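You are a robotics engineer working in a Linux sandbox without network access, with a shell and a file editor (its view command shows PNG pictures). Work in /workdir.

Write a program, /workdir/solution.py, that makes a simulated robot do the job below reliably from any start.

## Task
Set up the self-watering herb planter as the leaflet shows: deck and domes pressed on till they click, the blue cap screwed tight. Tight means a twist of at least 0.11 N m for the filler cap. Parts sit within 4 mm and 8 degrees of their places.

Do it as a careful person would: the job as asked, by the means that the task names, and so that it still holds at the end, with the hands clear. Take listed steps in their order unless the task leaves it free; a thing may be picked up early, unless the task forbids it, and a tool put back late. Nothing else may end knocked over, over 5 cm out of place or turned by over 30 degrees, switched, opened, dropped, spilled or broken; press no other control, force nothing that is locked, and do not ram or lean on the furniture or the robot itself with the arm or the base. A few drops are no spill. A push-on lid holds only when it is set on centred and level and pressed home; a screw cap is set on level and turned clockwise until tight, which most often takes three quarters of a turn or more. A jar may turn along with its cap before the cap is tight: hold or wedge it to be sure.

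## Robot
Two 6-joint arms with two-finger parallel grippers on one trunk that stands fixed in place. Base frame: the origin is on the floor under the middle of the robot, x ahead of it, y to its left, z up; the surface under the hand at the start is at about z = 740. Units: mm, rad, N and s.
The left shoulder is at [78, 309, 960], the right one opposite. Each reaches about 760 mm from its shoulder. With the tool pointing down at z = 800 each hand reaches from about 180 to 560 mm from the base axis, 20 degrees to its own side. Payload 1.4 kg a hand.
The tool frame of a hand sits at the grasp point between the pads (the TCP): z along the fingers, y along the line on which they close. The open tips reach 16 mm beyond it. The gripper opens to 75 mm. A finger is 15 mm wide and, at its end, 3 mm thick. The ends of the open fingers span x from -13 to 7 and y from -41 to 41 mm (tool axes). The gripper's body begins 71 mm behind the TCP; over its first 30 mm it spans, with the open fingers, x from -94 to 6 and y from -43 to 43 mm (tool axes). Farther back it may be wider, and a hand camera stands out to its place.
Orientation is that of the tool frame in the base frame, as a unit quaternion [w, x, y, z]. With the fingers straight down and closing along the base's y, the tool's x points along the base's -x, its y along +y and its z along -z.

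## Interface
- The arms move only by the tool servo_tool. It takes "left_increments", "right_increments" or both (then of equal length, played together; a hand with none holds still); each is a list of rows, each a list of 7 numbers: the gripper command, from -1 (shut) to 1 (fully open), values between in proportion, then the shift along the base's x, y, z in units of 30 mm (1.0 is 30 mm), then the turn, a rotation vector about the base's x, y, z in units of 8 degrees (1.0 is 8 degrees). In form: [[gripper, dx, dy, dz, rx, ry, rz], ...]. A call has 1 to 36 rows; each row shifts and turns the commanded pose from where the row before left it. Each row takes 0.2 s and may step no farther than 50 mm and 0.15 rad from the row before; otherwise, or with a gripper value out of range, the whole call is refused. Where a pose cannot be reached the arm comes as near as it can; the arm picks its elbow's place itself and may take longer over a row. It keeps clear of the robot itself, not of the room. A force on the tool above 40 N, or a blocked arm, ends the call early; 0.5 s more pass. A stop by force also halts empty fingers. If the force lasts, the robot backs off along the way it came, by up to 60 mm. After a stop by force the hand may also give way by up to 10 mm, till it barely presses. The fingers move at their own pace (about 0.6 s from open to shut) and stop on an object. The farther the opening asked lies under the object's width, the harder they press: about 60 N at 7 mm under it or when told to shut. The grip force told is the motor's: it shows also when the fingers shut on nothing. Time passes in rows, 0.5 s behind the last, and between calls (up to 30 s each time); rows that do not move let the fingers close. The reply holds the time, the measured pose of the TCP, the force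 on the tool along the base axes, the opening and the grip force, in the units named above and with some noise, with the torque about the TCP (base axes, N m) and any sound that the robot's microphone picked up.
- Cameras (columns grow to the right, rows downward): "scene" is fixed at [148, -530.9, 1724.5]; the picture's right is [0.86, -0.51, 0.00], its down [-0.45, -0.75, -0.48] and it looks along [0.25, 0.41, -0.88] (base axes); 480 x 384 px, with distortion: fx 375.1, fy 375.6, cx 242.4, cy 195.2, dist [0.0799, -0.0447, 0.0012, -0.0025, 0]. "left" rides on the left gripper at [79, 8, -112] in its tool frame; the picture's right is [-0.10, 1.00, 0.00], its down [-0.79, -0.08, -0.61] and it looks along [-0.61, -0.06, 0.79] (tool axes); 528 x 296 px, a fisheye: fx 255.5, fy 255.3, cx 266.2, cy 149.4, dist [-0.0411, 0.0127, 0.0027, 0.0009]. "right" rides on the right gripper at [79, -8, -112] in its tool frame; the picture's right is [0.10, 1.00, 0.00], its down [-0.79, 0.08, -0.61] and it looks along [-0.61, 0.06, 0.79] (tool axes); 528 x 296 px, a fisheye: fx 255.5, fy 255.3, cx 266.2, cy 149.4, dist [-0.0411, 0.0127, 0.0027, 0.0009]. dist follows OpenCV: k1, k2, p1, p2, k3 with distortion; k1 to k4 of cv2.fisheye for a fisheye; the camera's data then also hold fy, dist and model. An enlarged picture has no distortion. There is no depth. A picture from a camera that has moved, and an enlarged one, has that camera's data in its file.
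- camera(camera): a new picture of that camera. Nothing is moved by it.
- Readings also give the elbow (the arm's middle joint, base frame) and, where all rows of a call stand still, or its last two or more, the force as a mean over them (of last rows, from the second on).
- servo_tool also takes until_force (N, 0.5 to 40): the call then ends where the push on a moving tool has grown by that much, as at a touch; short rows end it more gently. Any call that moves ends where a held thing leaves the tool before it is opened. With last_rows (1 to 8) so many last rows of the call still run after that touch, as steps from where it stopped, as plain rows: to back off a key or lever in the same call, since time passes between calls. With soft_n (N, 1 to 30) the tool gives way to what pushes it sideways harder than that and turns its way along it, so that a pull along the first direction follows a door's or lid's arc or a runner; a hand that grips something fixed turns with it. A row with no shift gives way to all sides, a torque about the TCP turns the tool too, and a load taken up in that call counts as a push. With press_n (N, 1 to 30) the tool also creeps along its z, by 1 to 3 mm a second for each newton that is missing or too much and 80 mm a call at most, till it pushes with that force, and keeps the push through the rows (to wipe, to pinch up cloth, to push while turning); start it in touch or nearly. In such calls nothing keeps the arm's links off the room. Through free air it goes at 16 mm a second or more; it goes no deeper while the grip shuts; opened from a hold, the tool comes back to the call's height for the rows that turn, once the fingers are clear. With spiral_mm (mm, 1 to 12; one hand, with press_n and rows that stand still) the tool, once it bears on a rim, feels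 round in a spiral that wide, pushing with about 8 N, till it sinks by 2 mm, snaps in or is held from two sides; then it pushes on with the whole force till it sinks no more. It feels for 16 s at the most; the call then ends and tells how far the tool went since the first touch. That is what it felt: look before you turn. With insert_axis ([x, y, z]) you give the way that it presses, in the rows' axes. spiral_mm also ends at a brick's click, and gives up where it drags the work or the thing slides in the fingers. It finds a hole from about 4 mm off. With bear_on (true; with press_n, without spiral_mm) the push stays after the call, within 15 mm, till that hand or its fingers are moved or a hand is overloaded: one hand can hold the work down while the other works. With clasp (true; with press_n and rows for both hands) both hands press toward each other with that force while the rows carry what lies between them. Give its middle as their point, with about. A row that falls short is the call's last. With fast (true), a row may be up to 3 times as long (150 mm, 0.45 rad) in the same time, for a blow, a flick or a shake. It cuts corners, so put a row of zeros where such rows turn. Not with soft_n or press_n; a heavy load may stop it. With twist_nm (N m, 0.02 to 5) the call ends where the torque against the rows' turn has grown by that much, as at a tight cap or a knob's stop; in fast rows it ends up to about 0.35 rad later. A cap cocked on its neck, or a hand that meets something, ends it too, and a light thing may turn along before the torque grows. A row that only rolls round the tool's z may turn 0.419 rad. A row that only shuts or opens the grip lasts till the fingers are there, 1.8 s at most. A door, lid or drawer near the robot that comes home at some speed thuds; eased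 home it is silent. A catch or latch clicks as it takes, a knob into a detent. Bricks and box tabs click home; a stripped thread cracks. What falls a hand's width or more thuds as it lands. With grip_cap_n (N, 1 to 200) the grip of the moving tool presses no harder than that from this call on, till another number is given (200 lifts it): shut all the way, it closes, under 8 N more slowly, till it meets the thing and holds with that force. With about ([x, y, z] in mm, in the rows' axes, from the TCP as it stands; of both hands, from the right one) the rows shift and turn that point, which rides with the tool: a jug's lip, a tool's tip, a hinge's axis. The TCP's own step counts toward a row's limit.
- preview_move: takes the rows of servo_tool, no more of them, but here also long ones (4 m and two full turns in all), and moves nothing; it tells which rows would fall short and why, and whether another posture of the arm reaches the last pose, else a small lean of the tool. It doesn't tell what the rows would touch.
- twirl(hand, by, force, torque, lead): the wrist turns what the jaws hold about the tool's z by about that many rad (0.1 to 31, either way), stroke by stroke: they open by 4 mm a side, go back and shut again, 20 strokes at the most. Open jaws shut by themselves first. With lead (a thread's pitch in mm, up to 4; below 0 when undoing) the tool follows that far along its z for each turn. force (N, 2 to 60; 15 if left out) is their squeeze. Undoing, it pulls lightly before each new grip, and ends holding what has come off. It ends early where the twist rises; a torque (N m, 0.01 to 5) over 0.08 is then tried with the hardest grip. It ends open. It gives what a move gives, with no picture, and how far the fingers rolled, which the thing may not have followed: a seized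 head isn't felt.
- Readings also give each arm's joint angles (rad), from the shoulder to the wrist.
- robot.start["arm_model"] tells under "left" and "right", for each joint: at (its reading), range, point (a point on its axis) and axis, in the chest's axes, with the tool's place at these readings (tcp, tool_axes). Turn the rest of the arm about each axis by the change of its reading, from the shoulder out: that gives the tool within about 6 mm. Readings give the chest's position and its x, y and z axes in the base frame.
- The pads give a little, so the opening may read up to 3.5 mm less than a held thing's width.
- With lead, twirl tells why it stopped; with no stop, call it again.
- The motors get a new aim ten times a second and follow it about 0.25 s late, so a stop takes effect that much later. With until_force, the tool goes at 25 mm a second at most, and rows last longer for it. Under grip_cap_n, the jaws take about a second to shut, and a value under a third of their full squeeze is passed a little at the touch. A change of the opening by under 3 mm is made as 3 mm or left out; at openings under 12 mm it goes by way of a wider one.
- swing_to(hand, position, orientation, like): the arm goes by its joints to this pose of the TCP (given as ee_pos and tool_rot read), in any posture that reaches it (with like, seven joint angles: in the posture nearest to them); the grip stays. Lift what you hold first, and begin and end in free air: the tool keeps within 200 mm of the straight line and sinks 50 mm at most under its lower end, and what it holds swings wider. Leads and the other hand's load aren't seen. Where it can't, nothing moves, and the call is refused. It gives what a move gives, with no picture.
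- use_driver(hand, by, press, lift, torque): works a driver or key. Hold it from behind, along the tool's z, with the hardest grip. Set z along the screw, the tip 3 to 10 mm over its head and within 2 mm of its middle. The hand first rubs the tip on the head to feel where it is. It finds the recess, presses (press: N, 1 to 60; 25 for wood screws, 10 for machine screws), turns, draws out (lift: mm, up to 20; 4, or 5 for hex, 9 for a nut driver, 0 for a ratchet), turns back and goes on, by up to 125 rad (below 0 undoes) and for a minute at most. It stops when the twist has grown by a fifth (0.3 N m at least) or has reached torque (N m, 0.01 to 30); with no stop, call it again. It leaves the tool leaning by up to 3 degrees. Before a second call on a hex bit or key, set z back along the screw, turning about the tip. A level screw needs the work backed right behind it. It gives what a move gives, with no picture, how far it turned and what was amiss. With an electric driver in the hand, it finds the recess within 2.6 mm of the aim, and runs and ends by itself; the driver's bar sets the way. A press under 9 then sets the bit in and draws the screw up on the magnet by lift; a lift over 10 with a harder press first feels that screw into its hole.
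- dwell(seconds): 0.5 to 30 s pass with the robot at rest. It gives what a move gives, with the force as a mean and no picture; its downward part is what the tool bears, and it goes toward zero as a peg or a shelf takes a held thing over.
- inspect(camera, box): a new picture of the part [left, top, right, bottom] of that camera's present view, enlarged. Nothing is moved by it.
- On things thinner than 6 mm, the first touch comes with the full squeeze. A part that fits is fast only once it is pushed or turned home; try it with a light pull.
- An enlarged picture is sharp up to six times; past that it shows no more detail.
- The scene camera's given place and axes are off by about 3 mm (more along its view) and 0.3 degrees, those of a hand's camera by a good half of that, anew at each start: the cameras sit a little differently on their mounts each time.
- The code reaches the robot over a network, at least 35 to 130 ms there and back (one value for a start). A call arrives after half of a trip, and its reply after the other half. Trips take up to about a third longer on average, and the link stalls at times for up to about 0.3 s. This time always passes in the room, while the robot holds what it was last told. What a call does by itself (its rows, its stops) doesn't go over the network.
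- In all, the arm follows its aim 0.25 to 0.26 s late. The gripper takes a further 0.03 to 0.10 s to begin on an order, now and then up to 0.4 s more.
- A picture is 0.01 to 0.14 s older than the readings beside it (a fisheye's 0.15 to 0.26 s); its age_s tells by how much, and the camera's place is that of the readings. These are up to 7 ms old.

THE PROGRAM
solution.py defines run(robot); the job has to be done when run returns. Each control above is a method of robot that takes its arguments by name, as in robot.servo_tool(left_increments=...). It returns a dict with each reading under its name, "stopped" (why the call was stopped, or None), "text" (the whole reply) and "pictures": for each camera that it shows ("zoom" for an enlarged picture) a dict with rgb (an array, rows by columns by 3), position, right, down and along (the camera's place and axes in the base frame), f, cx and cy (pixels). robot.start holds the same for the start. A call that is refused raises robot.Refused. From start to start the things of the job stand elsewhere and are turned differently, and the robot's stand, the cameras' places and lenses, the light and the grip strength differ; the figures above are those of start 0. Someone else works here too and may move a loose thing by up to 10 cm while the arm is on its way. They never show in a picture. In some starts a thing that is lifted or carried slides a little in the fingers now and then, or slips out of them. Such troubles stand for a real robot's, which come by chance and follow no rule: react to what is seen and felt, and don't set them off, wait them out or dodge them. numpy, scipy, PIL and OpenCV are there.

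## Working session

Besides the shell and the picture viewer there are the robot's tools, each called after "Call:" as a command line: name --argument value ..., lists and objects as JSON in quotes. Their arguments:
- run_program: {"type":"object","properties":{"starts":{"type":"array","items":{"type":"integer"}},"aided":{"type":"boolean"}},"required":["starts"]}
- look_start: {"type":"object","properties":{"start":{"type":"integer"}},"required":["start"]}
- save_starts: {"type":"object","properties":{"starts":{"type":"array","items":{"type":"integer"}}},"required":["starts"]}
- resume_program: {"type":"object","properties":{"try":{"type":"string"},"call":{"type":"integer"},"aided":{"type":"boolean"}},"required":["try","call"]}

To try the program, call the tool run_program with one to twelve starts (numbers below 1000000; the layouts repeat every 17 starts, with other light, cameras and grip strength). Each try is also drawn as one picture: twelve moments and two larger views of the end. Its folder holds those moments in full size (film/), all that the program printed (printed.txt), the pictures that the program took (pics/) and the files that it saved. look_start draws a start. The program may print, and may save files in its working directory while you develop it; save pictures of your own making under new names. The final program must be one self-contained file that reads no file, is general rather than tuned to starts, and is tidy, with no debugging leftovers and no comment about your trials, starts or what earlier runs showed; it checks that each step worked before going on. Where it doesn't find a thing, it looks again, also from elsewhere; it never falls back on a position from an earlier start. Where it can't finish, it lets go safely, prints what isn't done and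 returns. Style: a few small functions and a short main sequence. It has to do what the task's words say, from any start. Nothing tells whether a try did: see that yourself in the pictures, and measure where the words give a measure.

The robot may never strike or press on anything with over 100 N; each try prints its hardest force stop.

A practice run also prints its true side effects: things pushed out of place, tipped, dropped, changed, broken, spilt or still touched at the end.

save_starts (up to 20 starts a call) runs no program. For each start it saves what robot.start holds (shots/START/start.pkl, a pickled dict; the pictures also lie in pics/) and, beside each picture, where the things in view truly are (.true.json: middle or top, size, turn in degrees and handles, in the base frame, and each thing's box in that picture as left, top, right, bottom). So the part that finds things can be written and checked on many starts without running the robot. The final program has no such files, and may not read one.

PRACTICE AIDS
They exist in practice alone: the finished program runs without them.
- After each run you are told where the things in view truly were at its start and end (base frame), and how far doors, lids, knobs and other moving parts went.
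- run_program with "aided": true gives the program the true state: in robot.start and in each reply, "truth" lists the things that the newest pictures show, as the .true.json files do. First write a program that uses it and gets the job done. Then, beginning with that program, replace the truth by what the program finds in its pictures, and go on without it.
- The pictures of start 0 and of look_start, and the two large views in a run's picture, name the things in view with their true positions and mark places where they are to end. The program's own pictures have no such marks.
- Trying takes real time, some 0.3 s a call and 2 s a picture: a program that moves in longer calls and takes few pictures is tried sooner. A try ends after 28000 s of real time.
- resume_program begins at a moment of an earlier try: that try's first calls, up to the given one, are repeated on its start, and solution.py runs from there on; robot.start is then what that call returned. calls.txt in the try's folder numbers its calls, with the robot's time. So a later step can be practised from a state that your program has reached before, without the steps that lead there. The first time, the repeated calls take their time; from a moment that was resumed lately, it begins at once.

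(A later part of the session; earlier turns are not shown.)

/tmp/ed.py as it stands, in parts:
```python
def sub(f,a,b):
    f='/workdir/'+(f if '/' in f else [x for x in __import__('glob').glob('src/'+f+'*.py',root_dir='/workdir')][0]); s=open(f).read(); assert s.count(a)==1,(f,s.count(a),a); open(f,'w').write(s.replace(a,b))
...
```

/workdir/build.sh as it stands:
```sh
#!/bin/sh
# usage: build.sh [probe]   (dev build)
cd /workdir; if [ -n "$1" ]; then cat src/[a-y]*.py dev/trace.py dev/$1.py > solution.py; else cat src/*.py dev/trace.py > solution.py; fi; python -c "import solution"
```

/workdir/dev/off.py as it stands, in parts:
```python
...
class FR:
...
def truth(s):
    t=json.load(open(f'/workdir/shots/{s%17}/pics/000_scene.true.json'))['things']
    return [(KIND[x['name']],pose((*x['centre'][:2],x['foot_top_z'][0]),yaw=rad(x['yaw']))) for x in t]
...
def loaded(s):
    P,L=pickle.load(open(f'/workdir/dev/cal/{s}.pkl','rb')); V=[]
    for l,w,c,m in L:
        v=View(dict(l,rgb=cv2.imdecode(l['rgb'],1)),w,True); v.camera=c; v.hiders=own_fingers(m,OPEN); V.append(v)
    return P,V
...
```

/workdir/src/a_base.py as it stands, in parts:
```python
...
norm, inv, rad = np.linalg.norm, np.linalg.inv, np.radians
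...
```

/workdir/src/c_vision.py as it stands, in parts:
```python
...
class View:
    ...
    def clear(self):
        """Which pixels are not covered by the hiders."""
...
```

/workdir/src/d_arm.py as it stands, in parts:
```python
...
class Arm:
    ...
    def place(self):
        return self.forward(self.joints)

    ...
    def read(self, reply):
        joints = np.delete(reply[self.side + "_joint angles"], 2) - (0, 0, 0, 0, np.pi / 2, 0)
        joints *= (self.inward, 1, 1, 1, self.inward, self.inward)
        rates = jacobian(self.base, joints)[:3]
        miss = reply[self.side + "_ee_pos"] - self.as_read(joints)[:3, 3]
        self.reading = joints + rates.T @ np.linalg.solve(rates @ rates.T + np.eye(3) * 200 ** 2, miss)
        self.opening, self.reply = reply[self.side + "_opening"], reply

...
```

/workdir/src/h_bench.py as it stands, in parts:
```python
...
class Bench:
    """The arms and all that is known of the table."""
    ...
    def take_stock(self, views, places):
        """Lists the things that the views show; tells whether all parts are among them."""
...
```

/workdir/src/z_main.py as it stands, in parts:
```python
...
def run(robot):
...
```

```bash
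cd /workdir && cat src/i_handle.py; cat dev/trace.py dev/an.py dev/lg.py dev/st.py dev/sim.py dev/off.py dev/sh.py dev/sh2.py; cat /tmp/simall.sh; cat /tmp/ed.py
```

```text
# ---------------------------------------------------------------- taking and putting

SQUEEZE = {"deck": 200, **dict.fromkeys(MARKERS, 50)}
DECK_WEIGHT = 1.6
# How far above its seat a part that is caught loosely at first begins to fit closely.
SNUG = {"deck": 7.0, "dome": 12.0}
# How far beside and above its seat a part may be seen when it is in.
SEATED = {"deck": (3.8, 4.6), "cap": (5.0, 2.8)}
HELD, SLID = (0.7, 0.7, 1.5, 0.02, 0.02, 0.015), (5, 5, 9, 0.15, 0.15, 0.05)
# Where to aim, try by try: outward and sideways from the middle of a hole.
AIMS = ((0.7, 0), (2, 0), (-1.5, 0), (1, -2), (1, 2))


def spot_part(bench, arm, thing):
    """Finds a part that should be before the hand; tells whether it is where it was thought to be."""
    view = bench.look(arm)
    if thing.on is not None:
        bench.sight([view], thing.root, ROUGHLY, 14, 30)
    expected = thing.place
    if (bench.sight([view], thing, ROUGHLY, 12, 35)
            and bench.sight([bench.look_at(arm, thing)], thing, NEARLY, 4, least=0.6)):
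        trace("say", "spot", thing.kind, gap(expected, thing.place) * (1, 1, 1, 57, 57, 57))  # DEV
        return norm(gap(expected, thing.place)[:3]) < 20 and lean(expected, thing.place) < 0.2
    thing.place = expected
    bench.find(thing)
    return False


def approach(bench, thing, grasp):
    """Brings the open fingers to a part; tells whether it was where it was thought to be."""
    arm = grasp.arm
    arm.opening_asked = min(grasp.width + 20, OPEN)
    bench.travel(arm, grasp.backed(raised(thing.aimed_at @ grasp.hold, thing.mouth)))
    if not spot_part(bench, arm, thing):
        return False
    arm.glide(grasp.backed(thing.aimed_at @ grasp.hold, 0.35), thing.aimed_at @ grasp.hold)
    return True


def close_on(bench, thing, grasp, force):
    """Brings the open fingers round a part that is just before them and shuts them; tells whether they hold it."""
    arm = grasp.arm
    for attempt in range(3):
        if not bench.sight([bench.look_at(arm, thing)], thing, NEARLY, 6, 12):
            return False
        goal = thing.aimed_at @ grasp.hold
        miss = (inv(arm.place) @ goal)[:3, 3]
        trace("say", "  at", attempt, miss)  # DEV
        if abs(miss[2]) < 2.7 and norm(miss[:2]) < 5 or attempt == 2:
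            break
        arm.glide(grasp.backed(goal, 0.25), goal, speed=8)
    if thing.lying:
        arm.dip(arm.place, thing.place @ grasp.hold, 1.5)
    elif norm(miss[:2]) > 1.2:
        arm.trim(arm.place, goal, arm.place[:3, 2])
    arm.grip(0, force)
    trace("say", "  grip", arm.opening, arm.reply[arm.side + "_gripper_force"], (inv(arm.place) @ goal)[:3, 3])  # DEV
    return -4.5 < arm.opening - grasp.width < 2


def take(bench, thing, grasp):
    """Picks up a part; tells whether that worked."""
    arm = grasp.arm
    if not approach(bench, thing, grasp):
        return False
    if not close_on(bench, thing, grasp, SQUEEZE.get(thing.kind, 20)):
        let_go(grasp)
        return False
    for other in bench.things:
        if other.on is thing:
            other.hand_to(thing.on)
    thing.hand_to(arm)
    thing.local[1, 3] -= (thing.local @ grasp.hold)[1, 3]
    thing.grasp, arm.holding, arm.burden = grasp, True, DECK_WEIGHT * (thing is bench.deck)
    arm.glide(raised(arm.place, thing.mouth + LIFT), free=False)
    return True


def let_go(grasp):
    """Opens the fingers and backs off."""
    arm = grasp.arm
    arm.holding, arm.burden = False, 0.0
    arm.relax()
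    if arm.opening_asked < grasp.width:
        arm.grip(max(arm.opening, grasp.width) + 9)
    with suppress(OutOfReach):
        arm.glide(grasp.backed(arm.place, 0.3), grasp.backed(arm.place))


def see_both(bench, thing, spot, first=False):
    """Looks at the held part and at what it is to go onto; tells whether the latter was seen."""
    arm = thing.on
    wide = bench.look(arm)
    close = [] if thing.kind == "deck" else [bench.look_at(arm, thing, raised(spot.place, spot.mouth)[:3, 3])]
    if not bench.sight(close or [wide], thing, HELD, 4, least=0.7):
        swung = [arm.place @ turned_about(10 * UP, (0, angle, 0)) @ thing.local for angle in (-0.6, -0.3, 0.3, 0.6)]
        if not bench.sight(close or [wide], thing, SLID, 12, 25, 0.6, swung):
            trace("say", "  held not seen")  # DEV
    if spot.on is None:
        return True
    if first:
        spot.root.place = levelled(spot.root.place, TABLE)
        bench.sight([wide], spot.root, ROUGHLY, 14, 35)
    seen = bench.sight([wide] + close, spot.root, NEARLY, 6)
    if spot.on is not spot.root and not first:
        bench.sight(close, spot.on, (1.5, 1.5, 1, 0.01, 0.01, 0.01), 3)
    return seen


def offset(spot, thing):
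    """Where a thing is from a spot, in the room's axes."""
    return thing.place[:3, 3] - spot.place[:3, 3]


def over(spot, thing, height):
    """The tool's pose that has the held thing so high over a spot."""
    return raised(spot.place, height) @ inv(thing.local)


def slip_in(bench, thing, spot, aim):
    """One try at putting the held part into or onto what takes it; tells whether it got to its seat."""
    arm, snug, is_deck = thing.on, min(SNUG.get(thing.kind, 99), spot.mouth), thing is bench.deck
    height, radius = spot.mouth if offset(spot, thing)[2] > snug + 8 else snug, 120 if is_deck else 18
    arm.glide(over(spot, thing, height + 12), over(spot, thing, height + 6), speed=9)
    see_both(bench, thing, spot)
    tell("over", spot, thing)  # DEV
    if height > snug:
        arm.trim(thing.place, spot.place, UP, radius)
        arm.glide(over(spot, thing, snug + 5), speed=5, free=False)
        see_both(bench, thing, spot)
        tell("near", spot, thing)  # DEV
    sideways = arm.place[:3, 1] * (1, 1, 0)
    target = pose(np.cross(sideways, UP) * aim[0] + sideways * aim[1]) @ spot.place
    arm.dip(thing.place, raised(target, snug), 8.5, radius)
    tell("in", spot, thing)  # DEV
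    if offset(spot, thing)[2] > snug - 4:
        arm.rub(thing.place, raised(target, offset(spot, thing)[2] - 5.5), 0.025 * is_deck)
        tell("rub", spot, thing)  # DEV
    if snug > 8 and offset(spot, thing)[2] < snug - 4:
        arm.glide(raised(arm.place, -1 - max(offset(spot, thing)[2], 0)), speed=5, push=2.0)
        tell("down", spot, thing)  # DEV
    if thing.kind in ("deck", "dome", "cap", *MARKERS):
        arm.relax()
        see_both(bench, thing, spot)
        tell("seen", spot, thing)  # DEV
    miss, (beside, above) = offset(spot, thing), SEATED.get(thing.kind, (5.0, 5.5))
    return norm(miss[:2]) < beside and miss[2] < above


def stands_on(bench, arm, thing, seat):
    """Looks whether a part that was let go is on its seat; if not, finds where it is instead."""
    if seat.on is not None:
        bench.sight([bench.look(arm)], seat.root, NEARLY, 6)
    view = bench.look_at(arm, thing)
    if not any(bench.sight([view], thing, *wide, 0.65) for wide in ((NEARLY, 6, 12), (SLID, 14, 40))):
        tell("unseen", seat, thing)  # DEV
        bench.find(thing)
        return False
    tell("left", seat, thing)  # DEV
    sight, miss = seat.place[:3, 3] - view.camera[:3, 3], offset(seat, thing)
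    if norm(np.cross(miss, sight)) > 5 * norm(sight) or norm(miss) > 7.5 or lean(seat.place, thing.place) > 0.13:
        return False
    thing.local = seat.local
    return True


def come_over(bench, thing, spot):
    """Carries the held part to above a spot; tells whether both are still as they were thought to be."""
    grasp, expected = thing.grasp, spot.place
    bench.travel(grasp.arm, grasp.backed(over(spot, thing, spot.mouth), 0.8))
    if not see_both(bench, thing, spot, True):
        bench.find(spot.root)
        return False
    slid = gap(inv(grasp.hold), thing.local)
    trace("say", "  held", slid * (1, 1, 1, 57, 57, 57))  # DEV
    return norm(slid[:3]) < 7 and norm(slid[3:]) < 0.13 and norm(gap(expected, spot.place)[:3]) < 30


def lower(bench, thing, spot):
    """Sets the held part down on a spot, or into it; tells whether it got there."""
    if spot.mouth:
        return any(slip_in(bench, thing, spot, aim) for aim in AIMS)
    thing.on.glide(over(spot, thing, 14), over(spot, thing, 4), speed=9)
    thing.on.dip(thing.place, spot.place, 3)
    tell("down", spot, thing)  # DEV
    return True


def release(thing, spot):
    """Lets go of a part that should be at a spot; gives the seat that it should sink to."""
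    grasp, seat = thing.grasp, Thing(thing.kind, raised(spot.local, -spot.fall), spot.on)
    thing.grasp, thing.on, thing.local, thing.mouth = None, spot.on, seat.local, spot.mouth
    let_go(grasp)
    return seat


def bring(bench, thing, goals):
    """Brings a part to one of the goals, setting it down on the way where one grasp will not do."""
    shun = 0.0
    for _ in range(12):
        grasp, spot = next_move(bench.arms, thing, goals, rests_for(bench, thing, goals[0]), bench.blocks(thing), shun)
        trace("say", "==", thing.kind, thing.place[:3, 3], grasp.arm.side, round(np.degrees(grasp.tilt)), grasp.width, "to", spot.place[:3, 3], TR[-1][2])  # DEV
        shun = 0.0
        try:
            if (thing.grasp or take(bench, thing, grasp)) and come_over(bench, thing, spot):
                if not lower(bench, thing, spot):
                    shun = 10.0
                    grasp.arm.glide(over(spot, thing, spot.mouth + 12), free=False)
                elif stands_on(bench, grasp.arm, thing, release(thing, spot)) and spot in goals:
                    return
        except Dropped:
            trace("say", "DROPPED", thing.place[:3, 3])  # DEV
            fell = thing.place
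            release(thing, Thing(thing.kind, fell, None, 22.0) if thing is bench.deck else spot)
            bench.find(thing, fell[:3, 3])
        except OutOfReach:
            trace("say", "REACH")  # DEV
            shun = 3.0 * bool(thing.grasp)
    raise Trouble(f"the {thing.kind} would not go to its place")


def table_spots(bench, thing, near, count):
    """Free places for a part on the table, the nearest to a point first."""
    inner = cv2.erode(bench.table.astype(np.uint8), np.ones((19, 19))) > 0
    points = at_height(GRID[::13, ::13][inner[::13, ::13]], 1)
    points = points[clearances(points, bench.blocks(thing, bench.things[0])).min(1) > SHAPES[thing.kind].radius + 28]
    return [pose(point - UP) for point in points[np.argsort(norm(points - near, axis=1))[:count]]]


def rests_for(bench, thing, goal):
    """Where a part may be set down for a new grasp."""
    kind, between = thing.kind, (thing.place[:3, 3] + goal.place[:3, 3]) * (0.4, 0.5, 0.5)
    if kind == "deck":
        spots = [Thing(kind, pose((x, y, 0)) @ bench.deck_home @ pose(yaw=rad(angle + end)))
                 for x in (0, 25) for y in (0, 40) for angle in (-24, -12, 0, 12, 24) for end in (0, 180)]
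    elif kind in MARKERS:
        spots = [Thing(kind, pose((x, SLOT_Y, TOP)), bench.trough, 14.0) for x in CUP_X]
    else:
        spots = [Thing(kind, place) for place in table_spots(bench, thing, between, 20)]
    if kind in ("wick", "float") and not bench.deck.fitted:
        spots += [Thing(kind, pose((x, y, DECK_TOP)), bench.deck)
                  for x, y in ((-65, -22), (5, -22), (75, -15), (78, 30), (-65, 38), (-133, 30), (-133, -25))]
    if kind != "deck" and (thing.lying or thing.grasp):
        spots += [Thing(kind, place @ side) for place in table_spots(bench, thing, between, 12)[::3]
                  for side in lying_poses(kind, 12)]
    blocks = bench.blocks(thing)
    return [spot for spot in spots if room_for(raised(spot.place, spot.mouth + 9)[None], part_balls(kind), blocks).min() > 7]


# ---------------------------------------------------------------- pressing and screwing

SLANT = 0.18
TIGHT = 0.2


def snapped(bench):
    return bench.sounds[-1:] == ["snap"]


def press(bench, thing, rise, forces):
    """Pushes with the shut fingers on the top of a part of the planter, ever harder; tells whether it clicked.

    The push leans outward, which is easier on the arm; it aims at the part's underside, which lies rise lower."""
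    button = Thing("button", pose(apply(inv(bench.trough.place) @ thing.place, (0, 0, rise + 6))), bench.trough)
    grasps = all_grasps(bench.arms, "button")
    costs, turns = best_turns(grasps, button, bench.blocks(), False)
    k = (costs + [3 * abs(grasp.tilt - 0.25) for grasp in grasps]).argmin()
    grasp, arm, button.local = grasps[k], grasps[k].arm, button.local @ turns[k] @ pose((-0.7 * SLANT * rise, 0, 0))
    trace("say", "== press", button.local[:3, 3], arm.side, round(np.degrees(grasp.tilt)), costs[k])  # DEV
    for force in forces:
        arm.opening_asked = 0
        bench.travel(arm, grasp.backed(button.place @ grasp.hold, 0.6))
        if not bench.sight([bench.look(arm)], bench.trough, ROUGHLY, 14, 35):
            bench.find(bench.trough)
            continue
        arm.glide(button.place @ grasp.hold, speed=9)
        arm.dip(arm.place @ inv(grasp.hold), raised(button.place, -6), 4)
        trace("say", "  touch", (inv(button.place) @ arm.place @ inv(grasp.hold))[:3, 3])  # DEV
        arm.bear(force * (SLANT * button.place[:3, 0] - UP))
        trace("say", "  bear", force, (inv(button.place) @ arm.place @ inv(grasp.hold))[:3, 3])  # DEV
        arm.glide(grasp.backed(arm.place, 0.6), free=False)
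        if snapped(bench):
            break
    return snapped(bench)


def widest_sweep(bench, cap):
    """The grasp that turns the cap farthest with ease, the cap's turn to begin at, and how far it goes."""
    options, turns, blocks = [], spins("cap"), bench.blocks(cap)
    for grasp in all_grasps(bench.arms, "cap"):
        costs = grasp.strain(cap.place @ turns, 0, 20, blocks)
        for steps in (4, 6, 8, 10):
            worst = np.max([np.roll(costs, k) for k in range(steps + 1)], axis=0)
            options.append((worst.min() + 10 / steps, len(options), grasp, turns[worst.argmin()], rad(10 * steps)))
    trace("say", "== screw", cap.place[:3, 3], min(options)[2].arm.side, round(np.degrees(min(options)[2].tilt)), f"{min(options)[0]:.1f}/{np.degrees(min(options)[4]):.0f}/{min(options)[2].short}")  # DEV
    return min(options)[2:]


def stroke(cap, grasp, sweep):
    """Turns the gripped cap clockwise and brings the open fingers back; gives the twist, going by the wrist's lag."""
    arm, begin, held = grasp.arm, levelled(cap.place, cap.place[2, 3]), inv(cap.place) @ grasp.arm.place
    held[:3, :3] = grasp.hold[:3, :3]
    path = arm.solve(begin @ spin(2, -np.linspace(0, sweep, 21)[1:]) @ held)
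    path, arm.burden = np.vstack([arm.joints, path[np.isfinite(path).all(1)]]), -2.0
    free = arm.follow(path, 23.0, free=False, twist_nm=TIGHT)
    twist, turned = STIFFNESS[5] * (path[-1] - arm.joints)[5] if free else np.inf, -gap(begin @ held, arm.place)[5]
    trace("say", "  stroke", round(np.degrees(turned)), twist, cap.local[2, 3] - TOP, np.degrees(lean(cap.place, np.eye(4))), np.degrees(yaw_of(cap.root.place)), arm.reply[arm.side + "_moment"][2])  # DEV
    arm.burden = 0.0
< truncated lines 311-355 >
...ing)) else x for x in a])
class Counting:
    def __init__(s,r,n=0): s.r=r; s.n=n; s.start=r.start; s.Refused=r.Refused; s.t=r.start['time']
    def __getattr__(s,k):
        f=getattr(s.r,k)
        def g(**a):
            s.n+=1; x=f(**a); s.t=x.get('time',s.t); return x
        return g
def resumed(robot,bench,to_do):
    n=0
    if 'STATE' in globals():
        import base64,zlib; st=pickle.loads(zlib.decompress(base64.b64decode(STATE))); n=st['n']; to_do=[k for k in STEPS if k in st['to_do'] or k not in st['all']]; bench=unfreeze(st,bench)
    if 'STOP' in globals(): to_do=to_do[:to_do.index(STOP)+1]
    bench.robot=Counting(robot,n)
    for a in bench.arms: a.robot=bench.robot
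    return bench,to_do
def unfreeze(st,bench):
    for a,d in zip(bench.arms,st['arms']): a.__dict__.update(d)
    T=[Thing(d['kind'],d['local']) for d in st['things']]; A=T+bench.arms
    for t,d in zip(T,st['things']): t.__dict__.update(d); t.on=None if d['on'] is None else A[d['on']]
    bench.things=T; bench.__dict__.update(st['plain'])
    for k,i in st['refs'].items(): setattr(bench,k,A[i])
    return bench
def snap(bench,to_do):
    A=bench.things+bench.arms; ix=lambda o:None if o is None else [i for i,x in enumerate(A) if x is o][0]
    st=dict(n=bench.robot.n,to_do=list(STEPS)[list(STEPS).index(to_do[0]):],all=list(STEPS),arms=[{k:v for k,v in a.__dict__.items() if k not in('robot','lens','reply','sounds')} for a in bench.arms],things=[dict(t.__dict__,grasp=None,on=ix(t.on)) for t in bench.things],
        refs={k:ix(v) for k,v in bench.__dict__.items() if isinstance(v,(Thing,Arm))},plain={k:v for k,v in bench.__dict__.items() if isinstance(v,(np.ndarray,float,int))})
    pickle.dump(st,open(f"snap_{to_do[0].split()[0]}.pkl",'wb')); plog('#####',to_do[0],'call',bench.robot.n,'t',round(bench.robot.t),'cpu',round(_t.process_time())); dump(False)
def dump(all=True):
    open('log.txt','w').write('\n'.join(LOG)+'\n')
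    if all: dump_()
def dump_(): pickle.dump(TR,open('trace.pkl','wb'))

def tell(word,spot,thing):
    arm=thing.on if isinstance(thing.on,Arm) else None; o=offset(spot,thing); R=spot.place[:3,:3]
    if thing.kind=='deck' or thing.kind in MARKERS: R=R@turn(UP*np.pi/2)
    trace('say','  '+word,R.T@o,np.degrees(lean(spot.place,thing.place)))
def guarded(step,bench):
    try: step(bench)
    except Trouble as t:
        print('TROUBLE',step.__name__,t); plog('TROUBLE',step.__name__,t)
        if step.__name__ in('survey','set_deck') or any(t.grasp for t in bench.things): raise
    except Exception:
        import traceback; plog('CRASH',traceback.format_exc()); dump(); raise
# anomalies only; usage: an.py run starts...
import sys,subprocess,re
for s in sys.argv[2:]:
    L=subprocess.run(['python','/workdir/dev/lg.py',sys.argv[1],s],capture_output=True,text=True).stdout.split('\n'); print('---',s); st=[]
    for l in L:
        if l.startswith('   '):
            m=re.match(r'\s+(-?\d+) (\w+).*?(?:miss \[.* (\S+?) *\])? cap (\S+)',l); st.append(f"{m[1]}{'' if m[2]=='True' else '!'}/{m[3] and round(float(m[3]))}/{m[4]}"+''.join(re.findall(r' [<{].*?[>}]',l))); continue
        if st: print('  strokes',' '.join(st)); st=[]
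        l=l.replace(' <heard: snap>',' SNAP').replace('stopped in row','row').replace('(hand): the ','')
        l=re.sub(r' ~\d+cu\.\d+(?= S)','',l)
        if l.startswith('press') and l.count(' b')==1 and '<' not in l and 'SNAP' in l and '{' not in l: continue
        if l.count(' I(')>1 or l.count(' a(')>2 or any(x in l for x in('{','<','U#','press','screw')) or (l and ' L#' not in l):
            l=re.sub(r' ~\d+\w\w\.\d+ ~(\d+\w\w\.\d+) \{held not seen\}',r' ?\1',l)
            print(l if len(l)<330 else l[:230]+' … '+l[-95:])
    if st: print('  strokes',' '.join(st))
# compact log; usage: lg.py run start from to
import sys,re
L=open(f'/workdir/runs/{sys.argv[1]}_start{sys.argv[2]}/log.txt').read().split('\n'); on=len(sys.argv)<4; o=n=''
def nums(s): return ','.join('%.0f'%float(x) for x in re.findall(r'-?\d+\.?\d*',s)).replace('-0','0')
for l in L:
    if l.startswith('#####'):
        if len(sys.argv)>3 and l[6:].startswith(sys.argv[3]): on=True
        if len(sys.argv)>4 and l[6:].startswith(sys.argv[4]): break
    if not on or l.startswith(('   stock','#####')): continue
    m=re.match(r'\s+~(\d+) (\w+) (\S+)',l)
    if m:
        n=m[1]
        if float(m[3])<.6: o+=f' ~{m[1]}{m[2][:2]}{m[3][1:]}'
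        continue
    if l.startswith('=='):
        print(o); m=re.match(r'== (\w+) (\[.*?\]|\(.*?\)) (\w+) (\S+) (\S+)(?: to (\[.*?\]) (\S+))?',l); o=f'{m[1]}@{nums(m[2])} {m[3][0].upper()}{m[4]}'+(f' w{m[5]} >{nums(m[6])} c{m[7]}' if m[6] else ''); continue
    w=l.split()
    if not w or w[0]=='spot': continue
    if w[0] in('over','near','down','seen','left','touch','in','rub','unseen'): o+=f' {w[0][0].upper()}{"#"+n if w[0] in ("left","unseen") else ""}({nums(l[l.index("["):])})'
    elif w[0]=='at': o+=f' a({nums(l[l.index("["):])})'
    elif w[0]=='grip': o+=f' g{w[1]}'
    elif w[0]=='held' and '[' in l: o+=f' h#{n}({nums(l[l.index("["):])})'
    elif w[0]=='bear': o+=f' b{w[1]}'
    elif w[0]=='stroke': o+='\n   '+' '.join(w[1:])
    elif w[0]=='>': o+=' <'+l[5:].replace('left ','').replace('right ','')[:48]+'>'
    else: o+=' {'+l.strip()[:60]+'}'
print(o)
# insertion statistics; usage: st.py run
import sys,re,glob,collections,numpy as np
np.set_printoptions(precision=1,suppress=True,linewidth=200)
D=collections.defaultdict(list)
for f in sorted(glob.glob(f'/workdir/runs/{sys.argv[1]}_start*/log.txt')):
    cur=None
    for l in open(f):
        m=re.match(r'== (\w+) .* (left|right) (-?\d+) ',l)
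        if m: cur=dict(k='marker' if m[1] in('basil','thyme','mint') else m[1],tilt=int(m[3]),s=f.split('start')[1][:-8]); D[cur['k']].append(cur); continue
        m=re.match(r'  (over|near|in|down|seen|left|unseen) \[(.*?)\] (\S+)',l)
        if m and cur is not None: cur.setdefault(m[1],[]).append([*map(float,m[2].split()),float(m[3])])
for k,L in D.items():
    L=[c for c in L if 'in' in c]
    if not L: continue
    print(k,'tries',dict(sorted(collections.Counter(len(c['in']) for c in L).items())))
    for w in('in','down','seen','left'):
        X=np.array([c[w][-1] for c in L if w in c and len(c['in'])<8])
        if len(X): print('   last',w,np.median(X,0),'sd',1.48*np.median(abs(X-np.median(X,0)),0))
    X=np.array([x for c in L for x in c['in'][:-1]])
    if len(X) and k!='marker': print('   jams',' '.join('%s:%d(%.0f,%.0f,%.0f)'%(c['s'],c['tilt'],*x[:3]) for c in L for x in c['in'][:-1])[:400])
# smoke test with an ideal arm and no vision; usage: sim.py layouts...
exec(open('/workdir/dev/off.py').read()); exec(open('/workdir/src/z_main.py').read())
import time,os,traceback; os.chdir('/tmp')
class Fake:
    class Refused(Exception): pass
    def __init__(s): s.start=FR.start; s.t=0; s.arms={}; s.calls=0
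    def servo_tool(s,**k):
        side='left' if 'left_increments' in k else 'right'; a=s.arms[side]; rows=k[side+'_increments']; s.t+=.2*len(rows)+.6; s.calls+=1
        assert 1<=len(rows)<=36 and np.isfinite(rows).all()
        for r in rows:
            a.T=pose(a.T[:3,3]+np.array(r[1:4])*30,turn(np.array(r[4:])*rad(8))@a.T[:3,:3]); c=solve_joints(a.base,a.T)
            if np.isnan(c).any() or (c<LOW-.1).any() or (c>HIGH+.1).any(): plog('   !! command out of reach',c)
            else: a.q=np.clip(a.q,c-FRICTION,c+FRICTION)
        return s.reply(side,rows[-1][0])
    def reply(s,side,g):
        a=s.arms[side]; q=a.q*(a.inward,1,1,1,a.inward,a.inward)+(0,0,0,0,np.pi/2,0)
        return {side+'_joint angles':np.insert(q,2,0),side+'_ee_pos':a.as_read(a.q)[:3,3],side+'_opening':max((g+1)*37.5,s.width),side+'_gripper_force':0,side+'_ft_force':0,side+'_moment':np.zeros(3),'text':'heard: snap' if s.click else '','stopped':None,'time':s.t}
_take,_bear=close_on,Arm.bear
def close_on(b,t,g,f): R.width=g.width-1; return _take(b,t,g,f)
def bear(a,f): 
    q=a.q; R.click=True; x=_bear(a,f); R.click=False; a.q=q; a.T=a.aim=a.as_read(q); a.reading=q; return x
Arm.bear=bear
class V: pass
_stroke=stroke
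def stroke(c,g,s): _stroke(c,g,s); c.local[2,3]-=2; return 1.0
_let=let_go
def let_go(g): R.width=0; _let(g)
def keep(*a): pass
_slip=slip_in
def slip_in(*a): _slip(*a); return True
def look(b,arm,at=None): v=V(); v.camera=arm.camera; R.pics+=1; return v
Bench.look=look; Bench.sight=lambda *a,**k:True
def survey(b):
    for a in b.arms: b.park(a)
    T=[Thing(k,p) for k,p in truth(S)]; X=pickle.load(open('/workdir/dev/extra.pkl','rb')).get(S%17,[]) if os.path.exists('/workdir/dev/extra.pkl') else []
    for k,p in X+[('dome',(330,520)),('dome',(560,470)),('dome',(430,620)),('cap',(620,-300)),('wick',(400,-400)),('cup',(300,400)),('pellet',(450,450))]:
        if sum(t.kind==k for t in T)<COUNTS.get(k,0) and all(norm(t.place[:2,3]-p)>25 for t in T): T.append(Thing(k,pose((*p,TABLE))))
    d={t.kind:t for t in T}; b.trough,b.deck=d['trough'],d['deck']; b.deck_home=b.deck.place
    for m in MARKERS: d[m].mouth=14.; T.append(Thing('rack',pose(-8*UP),d[m]))
    b.things+=T+[Thing('holder',pose((366,b.deck.place[1,3]-275,TABLE),yaw=np.pi/2))]; b.table=(GRID[...,0]>245)&(GRID[...,1]>-500)&(GRID[...,1]<700)
    if 'tweak' in globals(): tweak(b)
STEPS[list(STEPS)[0]]=survey
for S in map(int,sys.argv[1:]):
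    R=Fake(); R.width=0; R.click=False; R.pics=0; LOG.clear(); TR.clear(); t0=time.time()
    _init=Arm.__init__
    def init(a,r,side,so): _init(a,r,side,so); a.T=a.aim; a.q=a.reading; R.arms[side]=a
    Arm.__init__=init
    try: run(R)
    except Exception: traceback.print_exc()
    Arm.__init__=_init
    o=''
    for l in LOG:
        if l.startswith('=='):
            m=re.match(r'== (\w+) .*(left|right) (-?\d+) (\S+)(?: to .* (\S+))?',l); c=float((m[5] or m[4]).split('/')[0]); o+=' '+m[4]*(m[1]=='screw'); o+=f' {m[1][:2]}{m[2][0].upper()}{m[3]}'+(f'({c:.1f})' if c>3 else '')
        if l.startswith(('   way','   !!','REACH','   stock')): o+=' '+l.strip().replace('stock ','')[:24]
    print(S,o,'| t',round(R.t),'calls',R.calls,'pics',R.pics,'cpu',round(time.time()-t0),flush=True)
import sys,re,ast
for f in sorted(__import__('glob').glob('/workdir/src/[a-y]*.py')): exec(compile(open(f).read(),f,'exec'))
exec(open('/workdir/dev/trace.py').read()); exec(open('/workdir/dev/dbg.py').read())
class FR:
    start=pickle.load(open('/workdir/shots/0/start.pkl','rb'))
KIND={'planter trough':'trough','planter deck':'deck','clay wick':'wick','plant cup':'cup','peat pellet':'pellet','seed dome':'dome','level float':'float','basil marker':'basil','mint marker':'mint','thyme marker':'thyme','filler cap':'cap'}
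def truth(s):
    t=json.load(open(f'/workdir/shots/{s%17}/pics/000_scene.true.json'))['things']
    return [(KIND[x['name']],pose((*x['centre'][:2],x['foot_top_z'][0]),yaw=rad(x['yaw']))) for x in t]
def stream(f):
    with open(f,'rb') as h:
        while h.peek(1): yield pickle.load(h)
def views(run,s):
    arms={h:Arm(FR,h,[]) for h in HANDS}; out=[]; wood=None
    for t in (pickle.load(open(f'/workdir/runs/{run}_start{s}/trace.pkl','rb')) if int(run)<17 else [('view',*x) for x in stream(f'/workdir/runs/{run}_start{s}/views.pkl')]):
        if t[0]=='view':
            a=arms[t[1]]; a.mount=t[4]; v=View(t[5],wood); wood=v.wood; out.append((a,t[2]-t[3],v))
    return list(arms.values()),out
S11=(0,19,3,22,7,26,10,28,32)
def caled(s,run='011'):
    arms,L=views(run,s); P,C=pickle.load(open(f'/tmp/cal{s}.pkl','rb'))
    for a,c in zip(arms,C): a.offsets,a.mount,a.true_base=c
    for a,q,v in L: v.camera=a.forward(q+a.offsets)@a.mount; v.hiders=own_fingers(a.mount,OPEN)
    return arms,[v for a,q,v in L],P
def sights(run,s):
    P=list(stream(f'/workdir/runs/{run}_start{s}/pics.pkl')); P=P[0] if int(run)<17 else P; out=[]; V={}
    def view(n):
        if n not in V:
            l,w,c=P[n]; V[n]=View(dict(l,rgb=cv2.imdecode(l['rgb'],1)),w,True); V[n].camera=c; V[n].n=n
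        return V[n]
    class S:
        views=property(lambda self:[view(n) for n in self.ns])
        hiders=property(lambda self:[((FINGER_PIECES+[PALM] if k=='f' else SHAPES[k].covers)[i],f) for (k,i),f in self.h])
    for t in pickle.load(open(f'/workdir/runs/{run}_start{s}/trace.pkl','rb')):
        if t[0]=='sighted':
            o=S(); _,o.ns,o.kind,o.guess,o.seen,o.share,o.h,o.doubt,o.span,o.slide=t; o.n=o.ns[0]; out.append(o)
    return out
def loaded(s):
    P,L=pickle.load(open(f'/workdir/dev/cal/{s}.pkl','rb')); V=[]
    for l,w,c,m in L:
        v=View(dict(l,rgb=cv2.imdecode(l['rgb'],1)),w,True); v.camera=c; v.hiders=own_fingers(m,OPEN); V.append(v)
    return P,V
S20=(0,19,3,22,7,26,10,28,32,34,35,36,37,38,40,42,43,44,48,49)
# usage: sh.py run start cols size n n n ...
exec(open('/workdir/dev/off.py').read())
run,s,cols,size,*ns=sys.argv[1:]; S=sights(run,s); ims=[]; size=int(size)
for n in map(int,ns):
    L=[o for o in S if o.n==n]; v=L[0].views[0]; k=size/v.size[1]; im=cv2.resize(v.lens['rgb'],None,fx=k,fy=k,interpolation=cv2.INTER_AREA if k<1 else cv2.INTER_CUBIC)
    for o in {o.kind:o for o in L}.values():
        for u in ((edge_points(v,SHAPES[o.kind],o.seen,o.hiders,7/k)[1]+.5)*k).astype(int): im[u[1],u[0]]=(255,0,255) if o.kind!='wick' else (0,0,255)
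    ims.append(im[::-1,::-1])
rows=[np.hstack(ims[i:i+int(cols)]) for i in range(0,len(ims),int(cols))]; show(rows,1)
# refit and show; usage: sh2.py run cols size start:n ...
exec(open('/workdir/dev/off.py').read())
run,cols,size,*ns=sys.argv[1:]; C={}; ims=[]; size=int(size)
for item in ns:
    s,n=item.split(':'); S=C.setdefault(s,sights(run,s)); n=int(n)
    L=[o for o in S if o.n==n]; v=L[0].views[0]; k=size/v.size[1]; im=cv2.resize(v.lens['rgb'],None,fx=k,fy=k,interpolation=cv2.INTER_AREA if k<1 else cv2.INTER_CUBIC)
    for o in {o.kind:o for o in L[::-1]}.values():
        seen,share,_=best_fit(o.views,SHAPES[o.kind],[o.guess],o.doubt,o.hiders,o.span,o.slide); print(item,o.kind,'%.2f'%share,gap(np.eye(4),inv(o.guess)@seen)*(1,1,1,57,57,57))
        for u in ((edge_points(v,SHAPES[o.kind],seen,o.hiders,7/k)[1]+.5)*k).astype(int): im[u[1],u[0]]=(255,0,255) if o.kind!='wick' else (0,255,255)
    ims.append(im[::-1,::-1])
rows=[np.hstack(ims[i:i+int(cols)]) for i in range(0,len(ims),int(cols))]; show(rows,1)
cd /workdir; export OMP_NUM_THREADS=1; nproc >/dev/null; echo "$@" | tr ' ' '\n' | xargs -P $(nproc) -I{} python dev/sim.py {} 2>&1 | sed 's/  */ /g' | grep -v -e 'TROUBLE set_cap' | sort -n
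def sub(f,a,b):
    f='/workdir/'+(f if '/' in f else [x for x in __import__('glob').glob('src/'+f+'*.py',root_dir='/workdir')][0]); s=open(f).read(); assert s.count(a)==1,(f,s.count(a),a); open(f,'w').write(s.replace(a,b))
def cut(f,a,z,b):
    "replace from a up to (not including) z; z None = end"
    f='/workdir/'+(f if '/' in f else [x for x in __import__('glob').glob('src/'+f+'*.py',root_dir='/workdir')][0]); s=open(f).read(); assert s.count(a)==1,(f,s.count(a),a); i=s.index(a); j=len(s) if z is None else s.index(z,i+1); open(f,'w').write(s[:i]+b+s[j:])
```

```bash
cd /workdir && sed -n 255,330p src/i_handle.py; sed -n 1,32p dev/trace.py; cat dev/dbg.py; ls runs | tail -15; df -h /workdir /tmp
```

```text
TIGHT = 0.2


def snapped(bench):
    return bench.sounds[-1:] == ["snap"]


def press(bench, thing, rise, forces):
    """Pushes with the shut fingers on the top of a part of the planter, ever harder; tells whether it clicked.

    The push leans outward, which is easier on the arm; it aims at the part's underside, which lies rise lower."""
    button = Thing("button", pose(apply(inv(bench.trough.place) @ thing.place, (0, 0, rise + 6))), bench.trough)
    grasps = all_grasps(bench.arms, "button")
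    costs, turns = best_turns(grasps, button, bench.blocks(), False)
    k = (costs + [3 * abs(grasp.tilt - 0.25) for grasp in grasps]).argmin()
    grasp, arm, button.local = grasps[k], grasps[k].arm, button.local @ turns[k] @ pose((-0.7 * SLANT * rise, 0, 0))
    trace("say", "== press", button.local[:3, 3], arm.side, round(np.degrees(grasp.tilt)), costs[k])  # DEV
    for force in forces:
        arm.opening_asked = 0
        bench.travel(arm, grasp.backed(button.place @ grasp.hold, 0.6))
        if not bench.sight([bench.look(arm)], bench.trough, ROUGHLY, 14, 35):
            bench.find(bench.trough)
            continue
        arm.glide(button.place @ grasp.hold, speed=9)
        arm.dip(arm.place @ inv(grasp.hold), raised(button.place, -6), 4)
        trace("say", "  touch", (inv(button.place) @ arm.place @ inv(grasp.hold))[:3, 3])  # DEV
        arm.bear(force * (SLANT * button.place[:3, 0] - UP))
        trace("say", "  bear", force, (inv(button.place) @ arm.place @ inv(grasp.hold))[:3, 3])  # DEV
        arm.glide(grasp.backed(arm.place, 0.6), free=False)
        if snapped(bench):
            break
    return snapped(bench)


def widest_sweep(bench, cap):
    """The grasp that turns the cap farthest with ease, the cap's turn to begin at, and how far it goes."""
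    options, turns, blocks = [], spins("cap"), bench.blocks(cap)
    for grasp in all_grasps(bench.arms, "cap"):
        costs = grasp.strain(cap.place @ turns, 0, 20, blocks)
        for steps in (4, 6, 8, 10):
            worst = np.max([np.roll(costs, k) for k in range(steps + 1)], axis=0)
            options.append((worst.min() + 10 / steps, len(options), grasp, turns[worst.argmin()], rad(10 * steps)))
    trace("say", "== screw", cap.place[:3, 3], min(options)[2].arm.side, round(np.degrees(min(options)[2].tilt)), f"{min(options)[0]:.1f}/{np.degrees(min(options)[4]):.0f}/{min(options)[2].short}")  # DEV
    return min(options)[2:]


def stroke(cap, grasp, sweep):
    """Turns the gripped cap clockwise and brings the open fingers back; gives the twist, going by the wrist's lag."""
    arm, begin, held = grasp.arm, levelled(cap.place, cap.place[2, 3]), inv(cap.place) @ grasp.arm.place
    held[:3, :3] = grasp.hold[:3, :3]
    path = arm.solve(begin @ spin(2, -np.linspace(0, sweep, 21)[1:]) @ held)
    path, arm.burden = np.vstack([arm.joints, path[np.isfinite(path).all(1)]]), -2.0
    free = arm.follow(path, 23.0, free=False, twist_nm=TIGHT)
    twist, turned = STIFFNESS[5] * (path[-1] - arm.joints)[5] if free else np.inf, -gap(begin @ held, arm.place)[5]
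    trace("say", "  stroke", round(np.degrees(turned)), twist, cap.local[2, 3] - TOP, np.degrees(lean(cap.place, np.eye(4))), np.degrees(yaw_of(cap.root.place)), arm.reply[arm.side + "_moment"][2])  # DEV
    arm.burden = 0.0
    arm.relax()
    arm.grip(grasp.width + 20)
    arm.glide(*(begin @ spin(2, -np.linspace(turned, 0, 8)) @ grasp.hold), speed=35)
    return twist


def tighten(bench, cap):
    """Turns the cap stroke by stroke till it is down and has withstood three strokes; tells whether it has."""
    grasp, start, sweep = widest_sweep(bench, cap)
    cap.local, twists, heights = cap.local @ start, [], []
    there, tight = approach(bench, cap, grasp), False
    while there and not tight and len(twists) * sweep < 9 * np.pi and close_on(bench, cap, grasp, 12):
        heights.append(cap.local[2, 3] - TOP)
        twists.append(stroke(cap, grasp, sweep))
        easy = min(np.percentile(np.minimum(twists, 1), 25), 0.12)
        tight = len(twists) > 2 and min(twists[-3:]) > easy + 0.09 and np.median(heights[-3:]) < 3.2
        bench.sight([bench.look(grasp.arm)], bench.trough, ROUGHLY, 8)
    let_go(grasp)
    return tight
import pickle, time as _t
np.set_printoptions(precision=1,suppress=True,linewidth=220)
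TR=[]; PICS=[]; LOG=[]
def keep(f,x):
    with open(f,'ab') as h: pickle.dump(x,h)
def plog(*a): LOG.append(' '.join(map(str,a)))
def trace(tag,*a):
    if tag=='sent':
        arm=a[0]; x=[l for l in arm.reply['text'].split('\n') if not l.startswith(('left_','right_','chest','time','right joints','left joints','stops so far'))]
        if x: plog('   >',arm.side,' | '.join(x)[:260],*(['M',np.array(arm.reply[arm.side+'_moment'])*100] if 'twist' in arm.reply['text'] else []))
        TR.append((tag,arm.side,arm.reply['time'],arm.reading.copy(),arm.reply.get('truth')))
    elif tag=='follow':
        arm,path,way,free=a; TR.append((tag,arm.side,path,way,free,arm.joints,arm.bias.copy(),arm.friction.copy()))
    elif tag=='sighted':
        views,kind,guess,seen,share,hiders,doubt,span,slide=a
        names={id(so):(k,i) for k,sh in SHAPES.items() for i,so in enumerate(sh.covers)}; names.update({id(so):('f',i) for i,so in enumerate(FINGER_PIECES+[PALM])})
        for v in views:
            if not hasattr(v,'n'): v.n=len(PICS); PICS.append(0); keep('pics.pkl',(dict(v.lens,rgb=cv2.imencode('.png',v.lens['rgb'])[1]),v.wood,v.camera))
        TR.append((tag,[v.n for v in views],kind,guess,seen,share,[(names[id(so)],f) for so,f in hiders],doubt,span,slide))
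        plog(f'      ~{views[0].n} {kind} {share:.2f}',gap(np.eye(4),inv(guess)@seen)*(1,1,1,57,57,57))
    elif tag=='view': keep('views.pkl',a)
    else: TR.append((tag,*a))
    if tag=='way' and a[0]<-1: plog('   way',round(float(a[0]),1))
    if tag=='stock': plog('   stock',a[0],a[1],round(float(a[2]),1))
    if tag=='behind' and a[2]>a[1]+1: plog('   stock behind',a[0],'%.1f %.1f'%a[1:])
    if tag=='say': plog(*[np.round(x,2) if isinstance(x,(float,np.floating)) else x for x in a])
class Counting:
    def __init__(s,r,n=0): s.r=r; s.n=n; s.start=r.start; s.Refused=r.Refused; s.t=r.start['time']
    def __getattr__(s,k):
        f=getattr(s.r,k)
        def g(**a):
            s.n+=1; x=f(**a); s.t=x.get('time',s.t); return x
import pickle, json, glob
np.set_printoptions(precision=2,suppress=True,linewidth=220)
def overlay(view,items,hiders=(),im=None):
    im=view.lens['rgb'].copy() if im is None else im
    for shape,placed in items:
        pts,px,n,c,r=edge_points(view,shape,placed,hiders)
        for u in px.round().astype(int): im[u[1],u[0]]=(255,0,255)
    return im
def show(ims,n,fn='/workdir/m.png',s=1):
    h=max(i.shape[0] for i in ims);w=max(i.shape[1] for i in ims); W=np.zeros((h*((len(ims)+n-1)//n),w*n,3),np.uint8)
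    for k,i in enumerate(ims): W[h*(k//n):h*(k//n)+i.shape[0],w*(k%n):w*(k%n)+i.shape[1]]=i
    cv2.imwrite(fn,cv2.resize(W[:,:,::-1],None,fx=s,fy=s,interpolation=cv2.INTER_AREA))
def rpose(r,h):
    w,x,y,z=r[h+'_tool_rot']; return pose(r[h+'_ee_pos'],Rotation.from_quat([x,y,z,w]).as_matrix())
015_start3
015_start5
016_start34
016_start35
016_start36
016_start37
016_start38
016_start40
016_start42
016_start43
016_start44
016_start46
016_start48
016_start49
sim_start0
Filesystem      Size  Used Avail Use% Mounted on
/dev/vda        252G  4.1G   78G   5% /
/dev/vda        252G  4.1G   78G   5% /
```

```bash
cd /workdir && export OMP_NUM_THREADS=1 && cat > dev/x8.py <<'E'
exec(open('/workdir/dev/off.py').read())
import time
for s in map(int,sys.argv[1:]):
    P,V=loaded(s); b=Bench(FR); t0=time.time(); LOG.clear(); ok=b.take_stock(V,P); T=truth(s); o=[]
    for t in b.things:
        c=[norm(p[:2,3]-t.place[:2,3]) for k,p in T if k==t.kind]
        if c and min(c)>10: o.append(f'{t.kind}:{min(c):.0f}')
    miss=[k for k,p in T if not any(t.kind==k and norm(p[:2,3]-t.place[:2,3])<15 for t in b.things)]
    print(s,ok,'missing',miss,'least',min(float(l.split()[-1]) for l in LOG if 'stock' in l),'%.0fs'%(time.time()-t0),flush=True)
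E
python dev/x8.py 0 19 3 22 7 26 10 28 32 34 & python dev/x8.py 35 36 37 38 40 42 43 44 48 49; wait
python - <<'E'
exec(open('/tmp/ed.py').read())
sub('dev/lg.py',"elif w[0]=='stroke': o+='\\n   '+' '.join(w[1:])","elif w[0]=='stroke': o+=f' {w[1]}/{w[2]}/{float(w[3]):.1f}'")
sub('dev/lg.py',"if not on or l.startswith(('   stock','#####')): continue","if not on or l.startswith(('   stock','#####','holder')) and 'behind' not in l: continue")
open('/workdir/dev/an.py','w').write('''# anomalies only; usage: an.py run starts...
import sys,subprocess,re,glob
for s in sys.argv[2:] or sorted((f.split('start')[1] for f in glob.glob(f'/workdir/runs/{sys.argv[1]}_start*')),key=int):
    L=subprocess.run(['python','/workdir/dev/lg.py',sys.argv[1],s],capture_output=True,text=True).stdout.split('\\n'); print('---',s)
    for l in L:
        l=l.replace(' <heard: snap>',' SNAP').replace('stopped in row','row').replace('(hand): the ','')
        l=re.sub(r' ~\\d+cu\\.\\d+(?= S)','',l)
        if l.startswith('press') and l.count(' b')==1 and '<' not in l and 'SNAP' in l and '{' not in l: continue
        if l.startswith('screw'): print(re.sub(r' a\\(.*?\\)| g3[345]\\.\\d','',l)[:600]); continue
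        if l.count(' I(')>1 or l.count(' a(')>2 or any(x in l for x in('{','<','U#','press')) or (l and ' L#' not in l):
            l=re.sub(r' ~\\d+\\w\\w\\.\\d+ ~(\\d+\\w\\w\\.\\d+) \\{held not seen\\}',r' ?\\1',l)
            print(l if len(l)<330 else l[:230]+' … '+l[-95:])
''')
E
```

```text
35 True missing [] least 0.8 5s
0 True missing [] least 0.8 5s
36 True missing [] least 1.2 4s
19 True missing ['cup', 'cup', 'pellet'] least 1.0 5s
37 True missing [] least 1.0 4s
3 True missing [] least 0.8 4s
38 True missing ['pellet'] least 0.4 4s
22 True missing ['wick'] least 1.0 4s
40 True missing [] least 1.3 4s
7 True missing [] least 0.8 4s
42 True missing [] least 1.1 4s
26 True missing [] least 1.1 5s
43 True missing [] least 1.0 5s
10 True missing ['wick', 'basil', 'wick', 'wick', 'cup', 'float'] least 0.6 4s
44 True missing ['wick', 'basil', 'wick', 'pellet', 'thyme', 'wick', 'cup', 'mint', 'float', 'dome'] least 0.5 4s
28 True missing [] least 1.0 4s
48 True missing [] least 1.8 4s
32 True missing ['pellet', 'thyme', 'mint', 'deck'] least 1.3 5s
49 True missing ['trough', 'wick', 'cup', 'pellet', 'basil', 'wick', 'thyme', 'cup', 'mint', 'deck', 'dome'] least 1.2 4s
34 True missing [] least 0.7 5s
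```

```bash
cd /workdir && export OMP_NUM_THREADS=1 && sed -i 's/miss=\[k for k,p in T if not any(t.kind==k and norm(p\[:2,3\]-t.place\[:2,3\])<15 for t in b.things)\]/miss=[f"{k}:{d:.0f}" for k,p in T for d in [min([norm(p[:2,3]-t.place[:2,3]) for t in b.things if t.kind==k]+[999])] if d>15]/' dev/x8.py && python dev/x8.py 19 22 10 38 & cd /workdir; OMP_NUM_THREADS=1 sh -c 'sleep 1; python dev/x8.py 44 32 49'; wait
```

```text
19 True missing ['cup:16', 'cup:21', 'pellet:17'] least 1.0 4s
44 True missing ['wick:16', 'basil:21', 'wick:19', 'pellet:18', 'thyme:17', 'wick:23', 'cup:18', 'mint:21', 'float:18', 'dome:17'] least 0.5 4s
22 True missing ['wick:16'] least 1.0 4s
32 True missing ['pellet:16', 'thyme:17', 'mint:17', 'deck:15'] least 1.3 4s
10 True missing ['wick:16', 'basil:18', 'wick:19', 'wick:20', 'cup:21'] least 0.6 4s
49 True missing ['trough:16', 'wick:15', 'cup:19', 'pellet:16', 'basil:17', 'wick:16', 'thyme:17', 'cup:16', 'mint:17', 'deck:16', 'dome:17'] least 1.2 5s
38 True missing ['pellet:202'] least 0.4 4s
```

```bash
cd /workdir && ./build.sh
```

```text
(no output)
```

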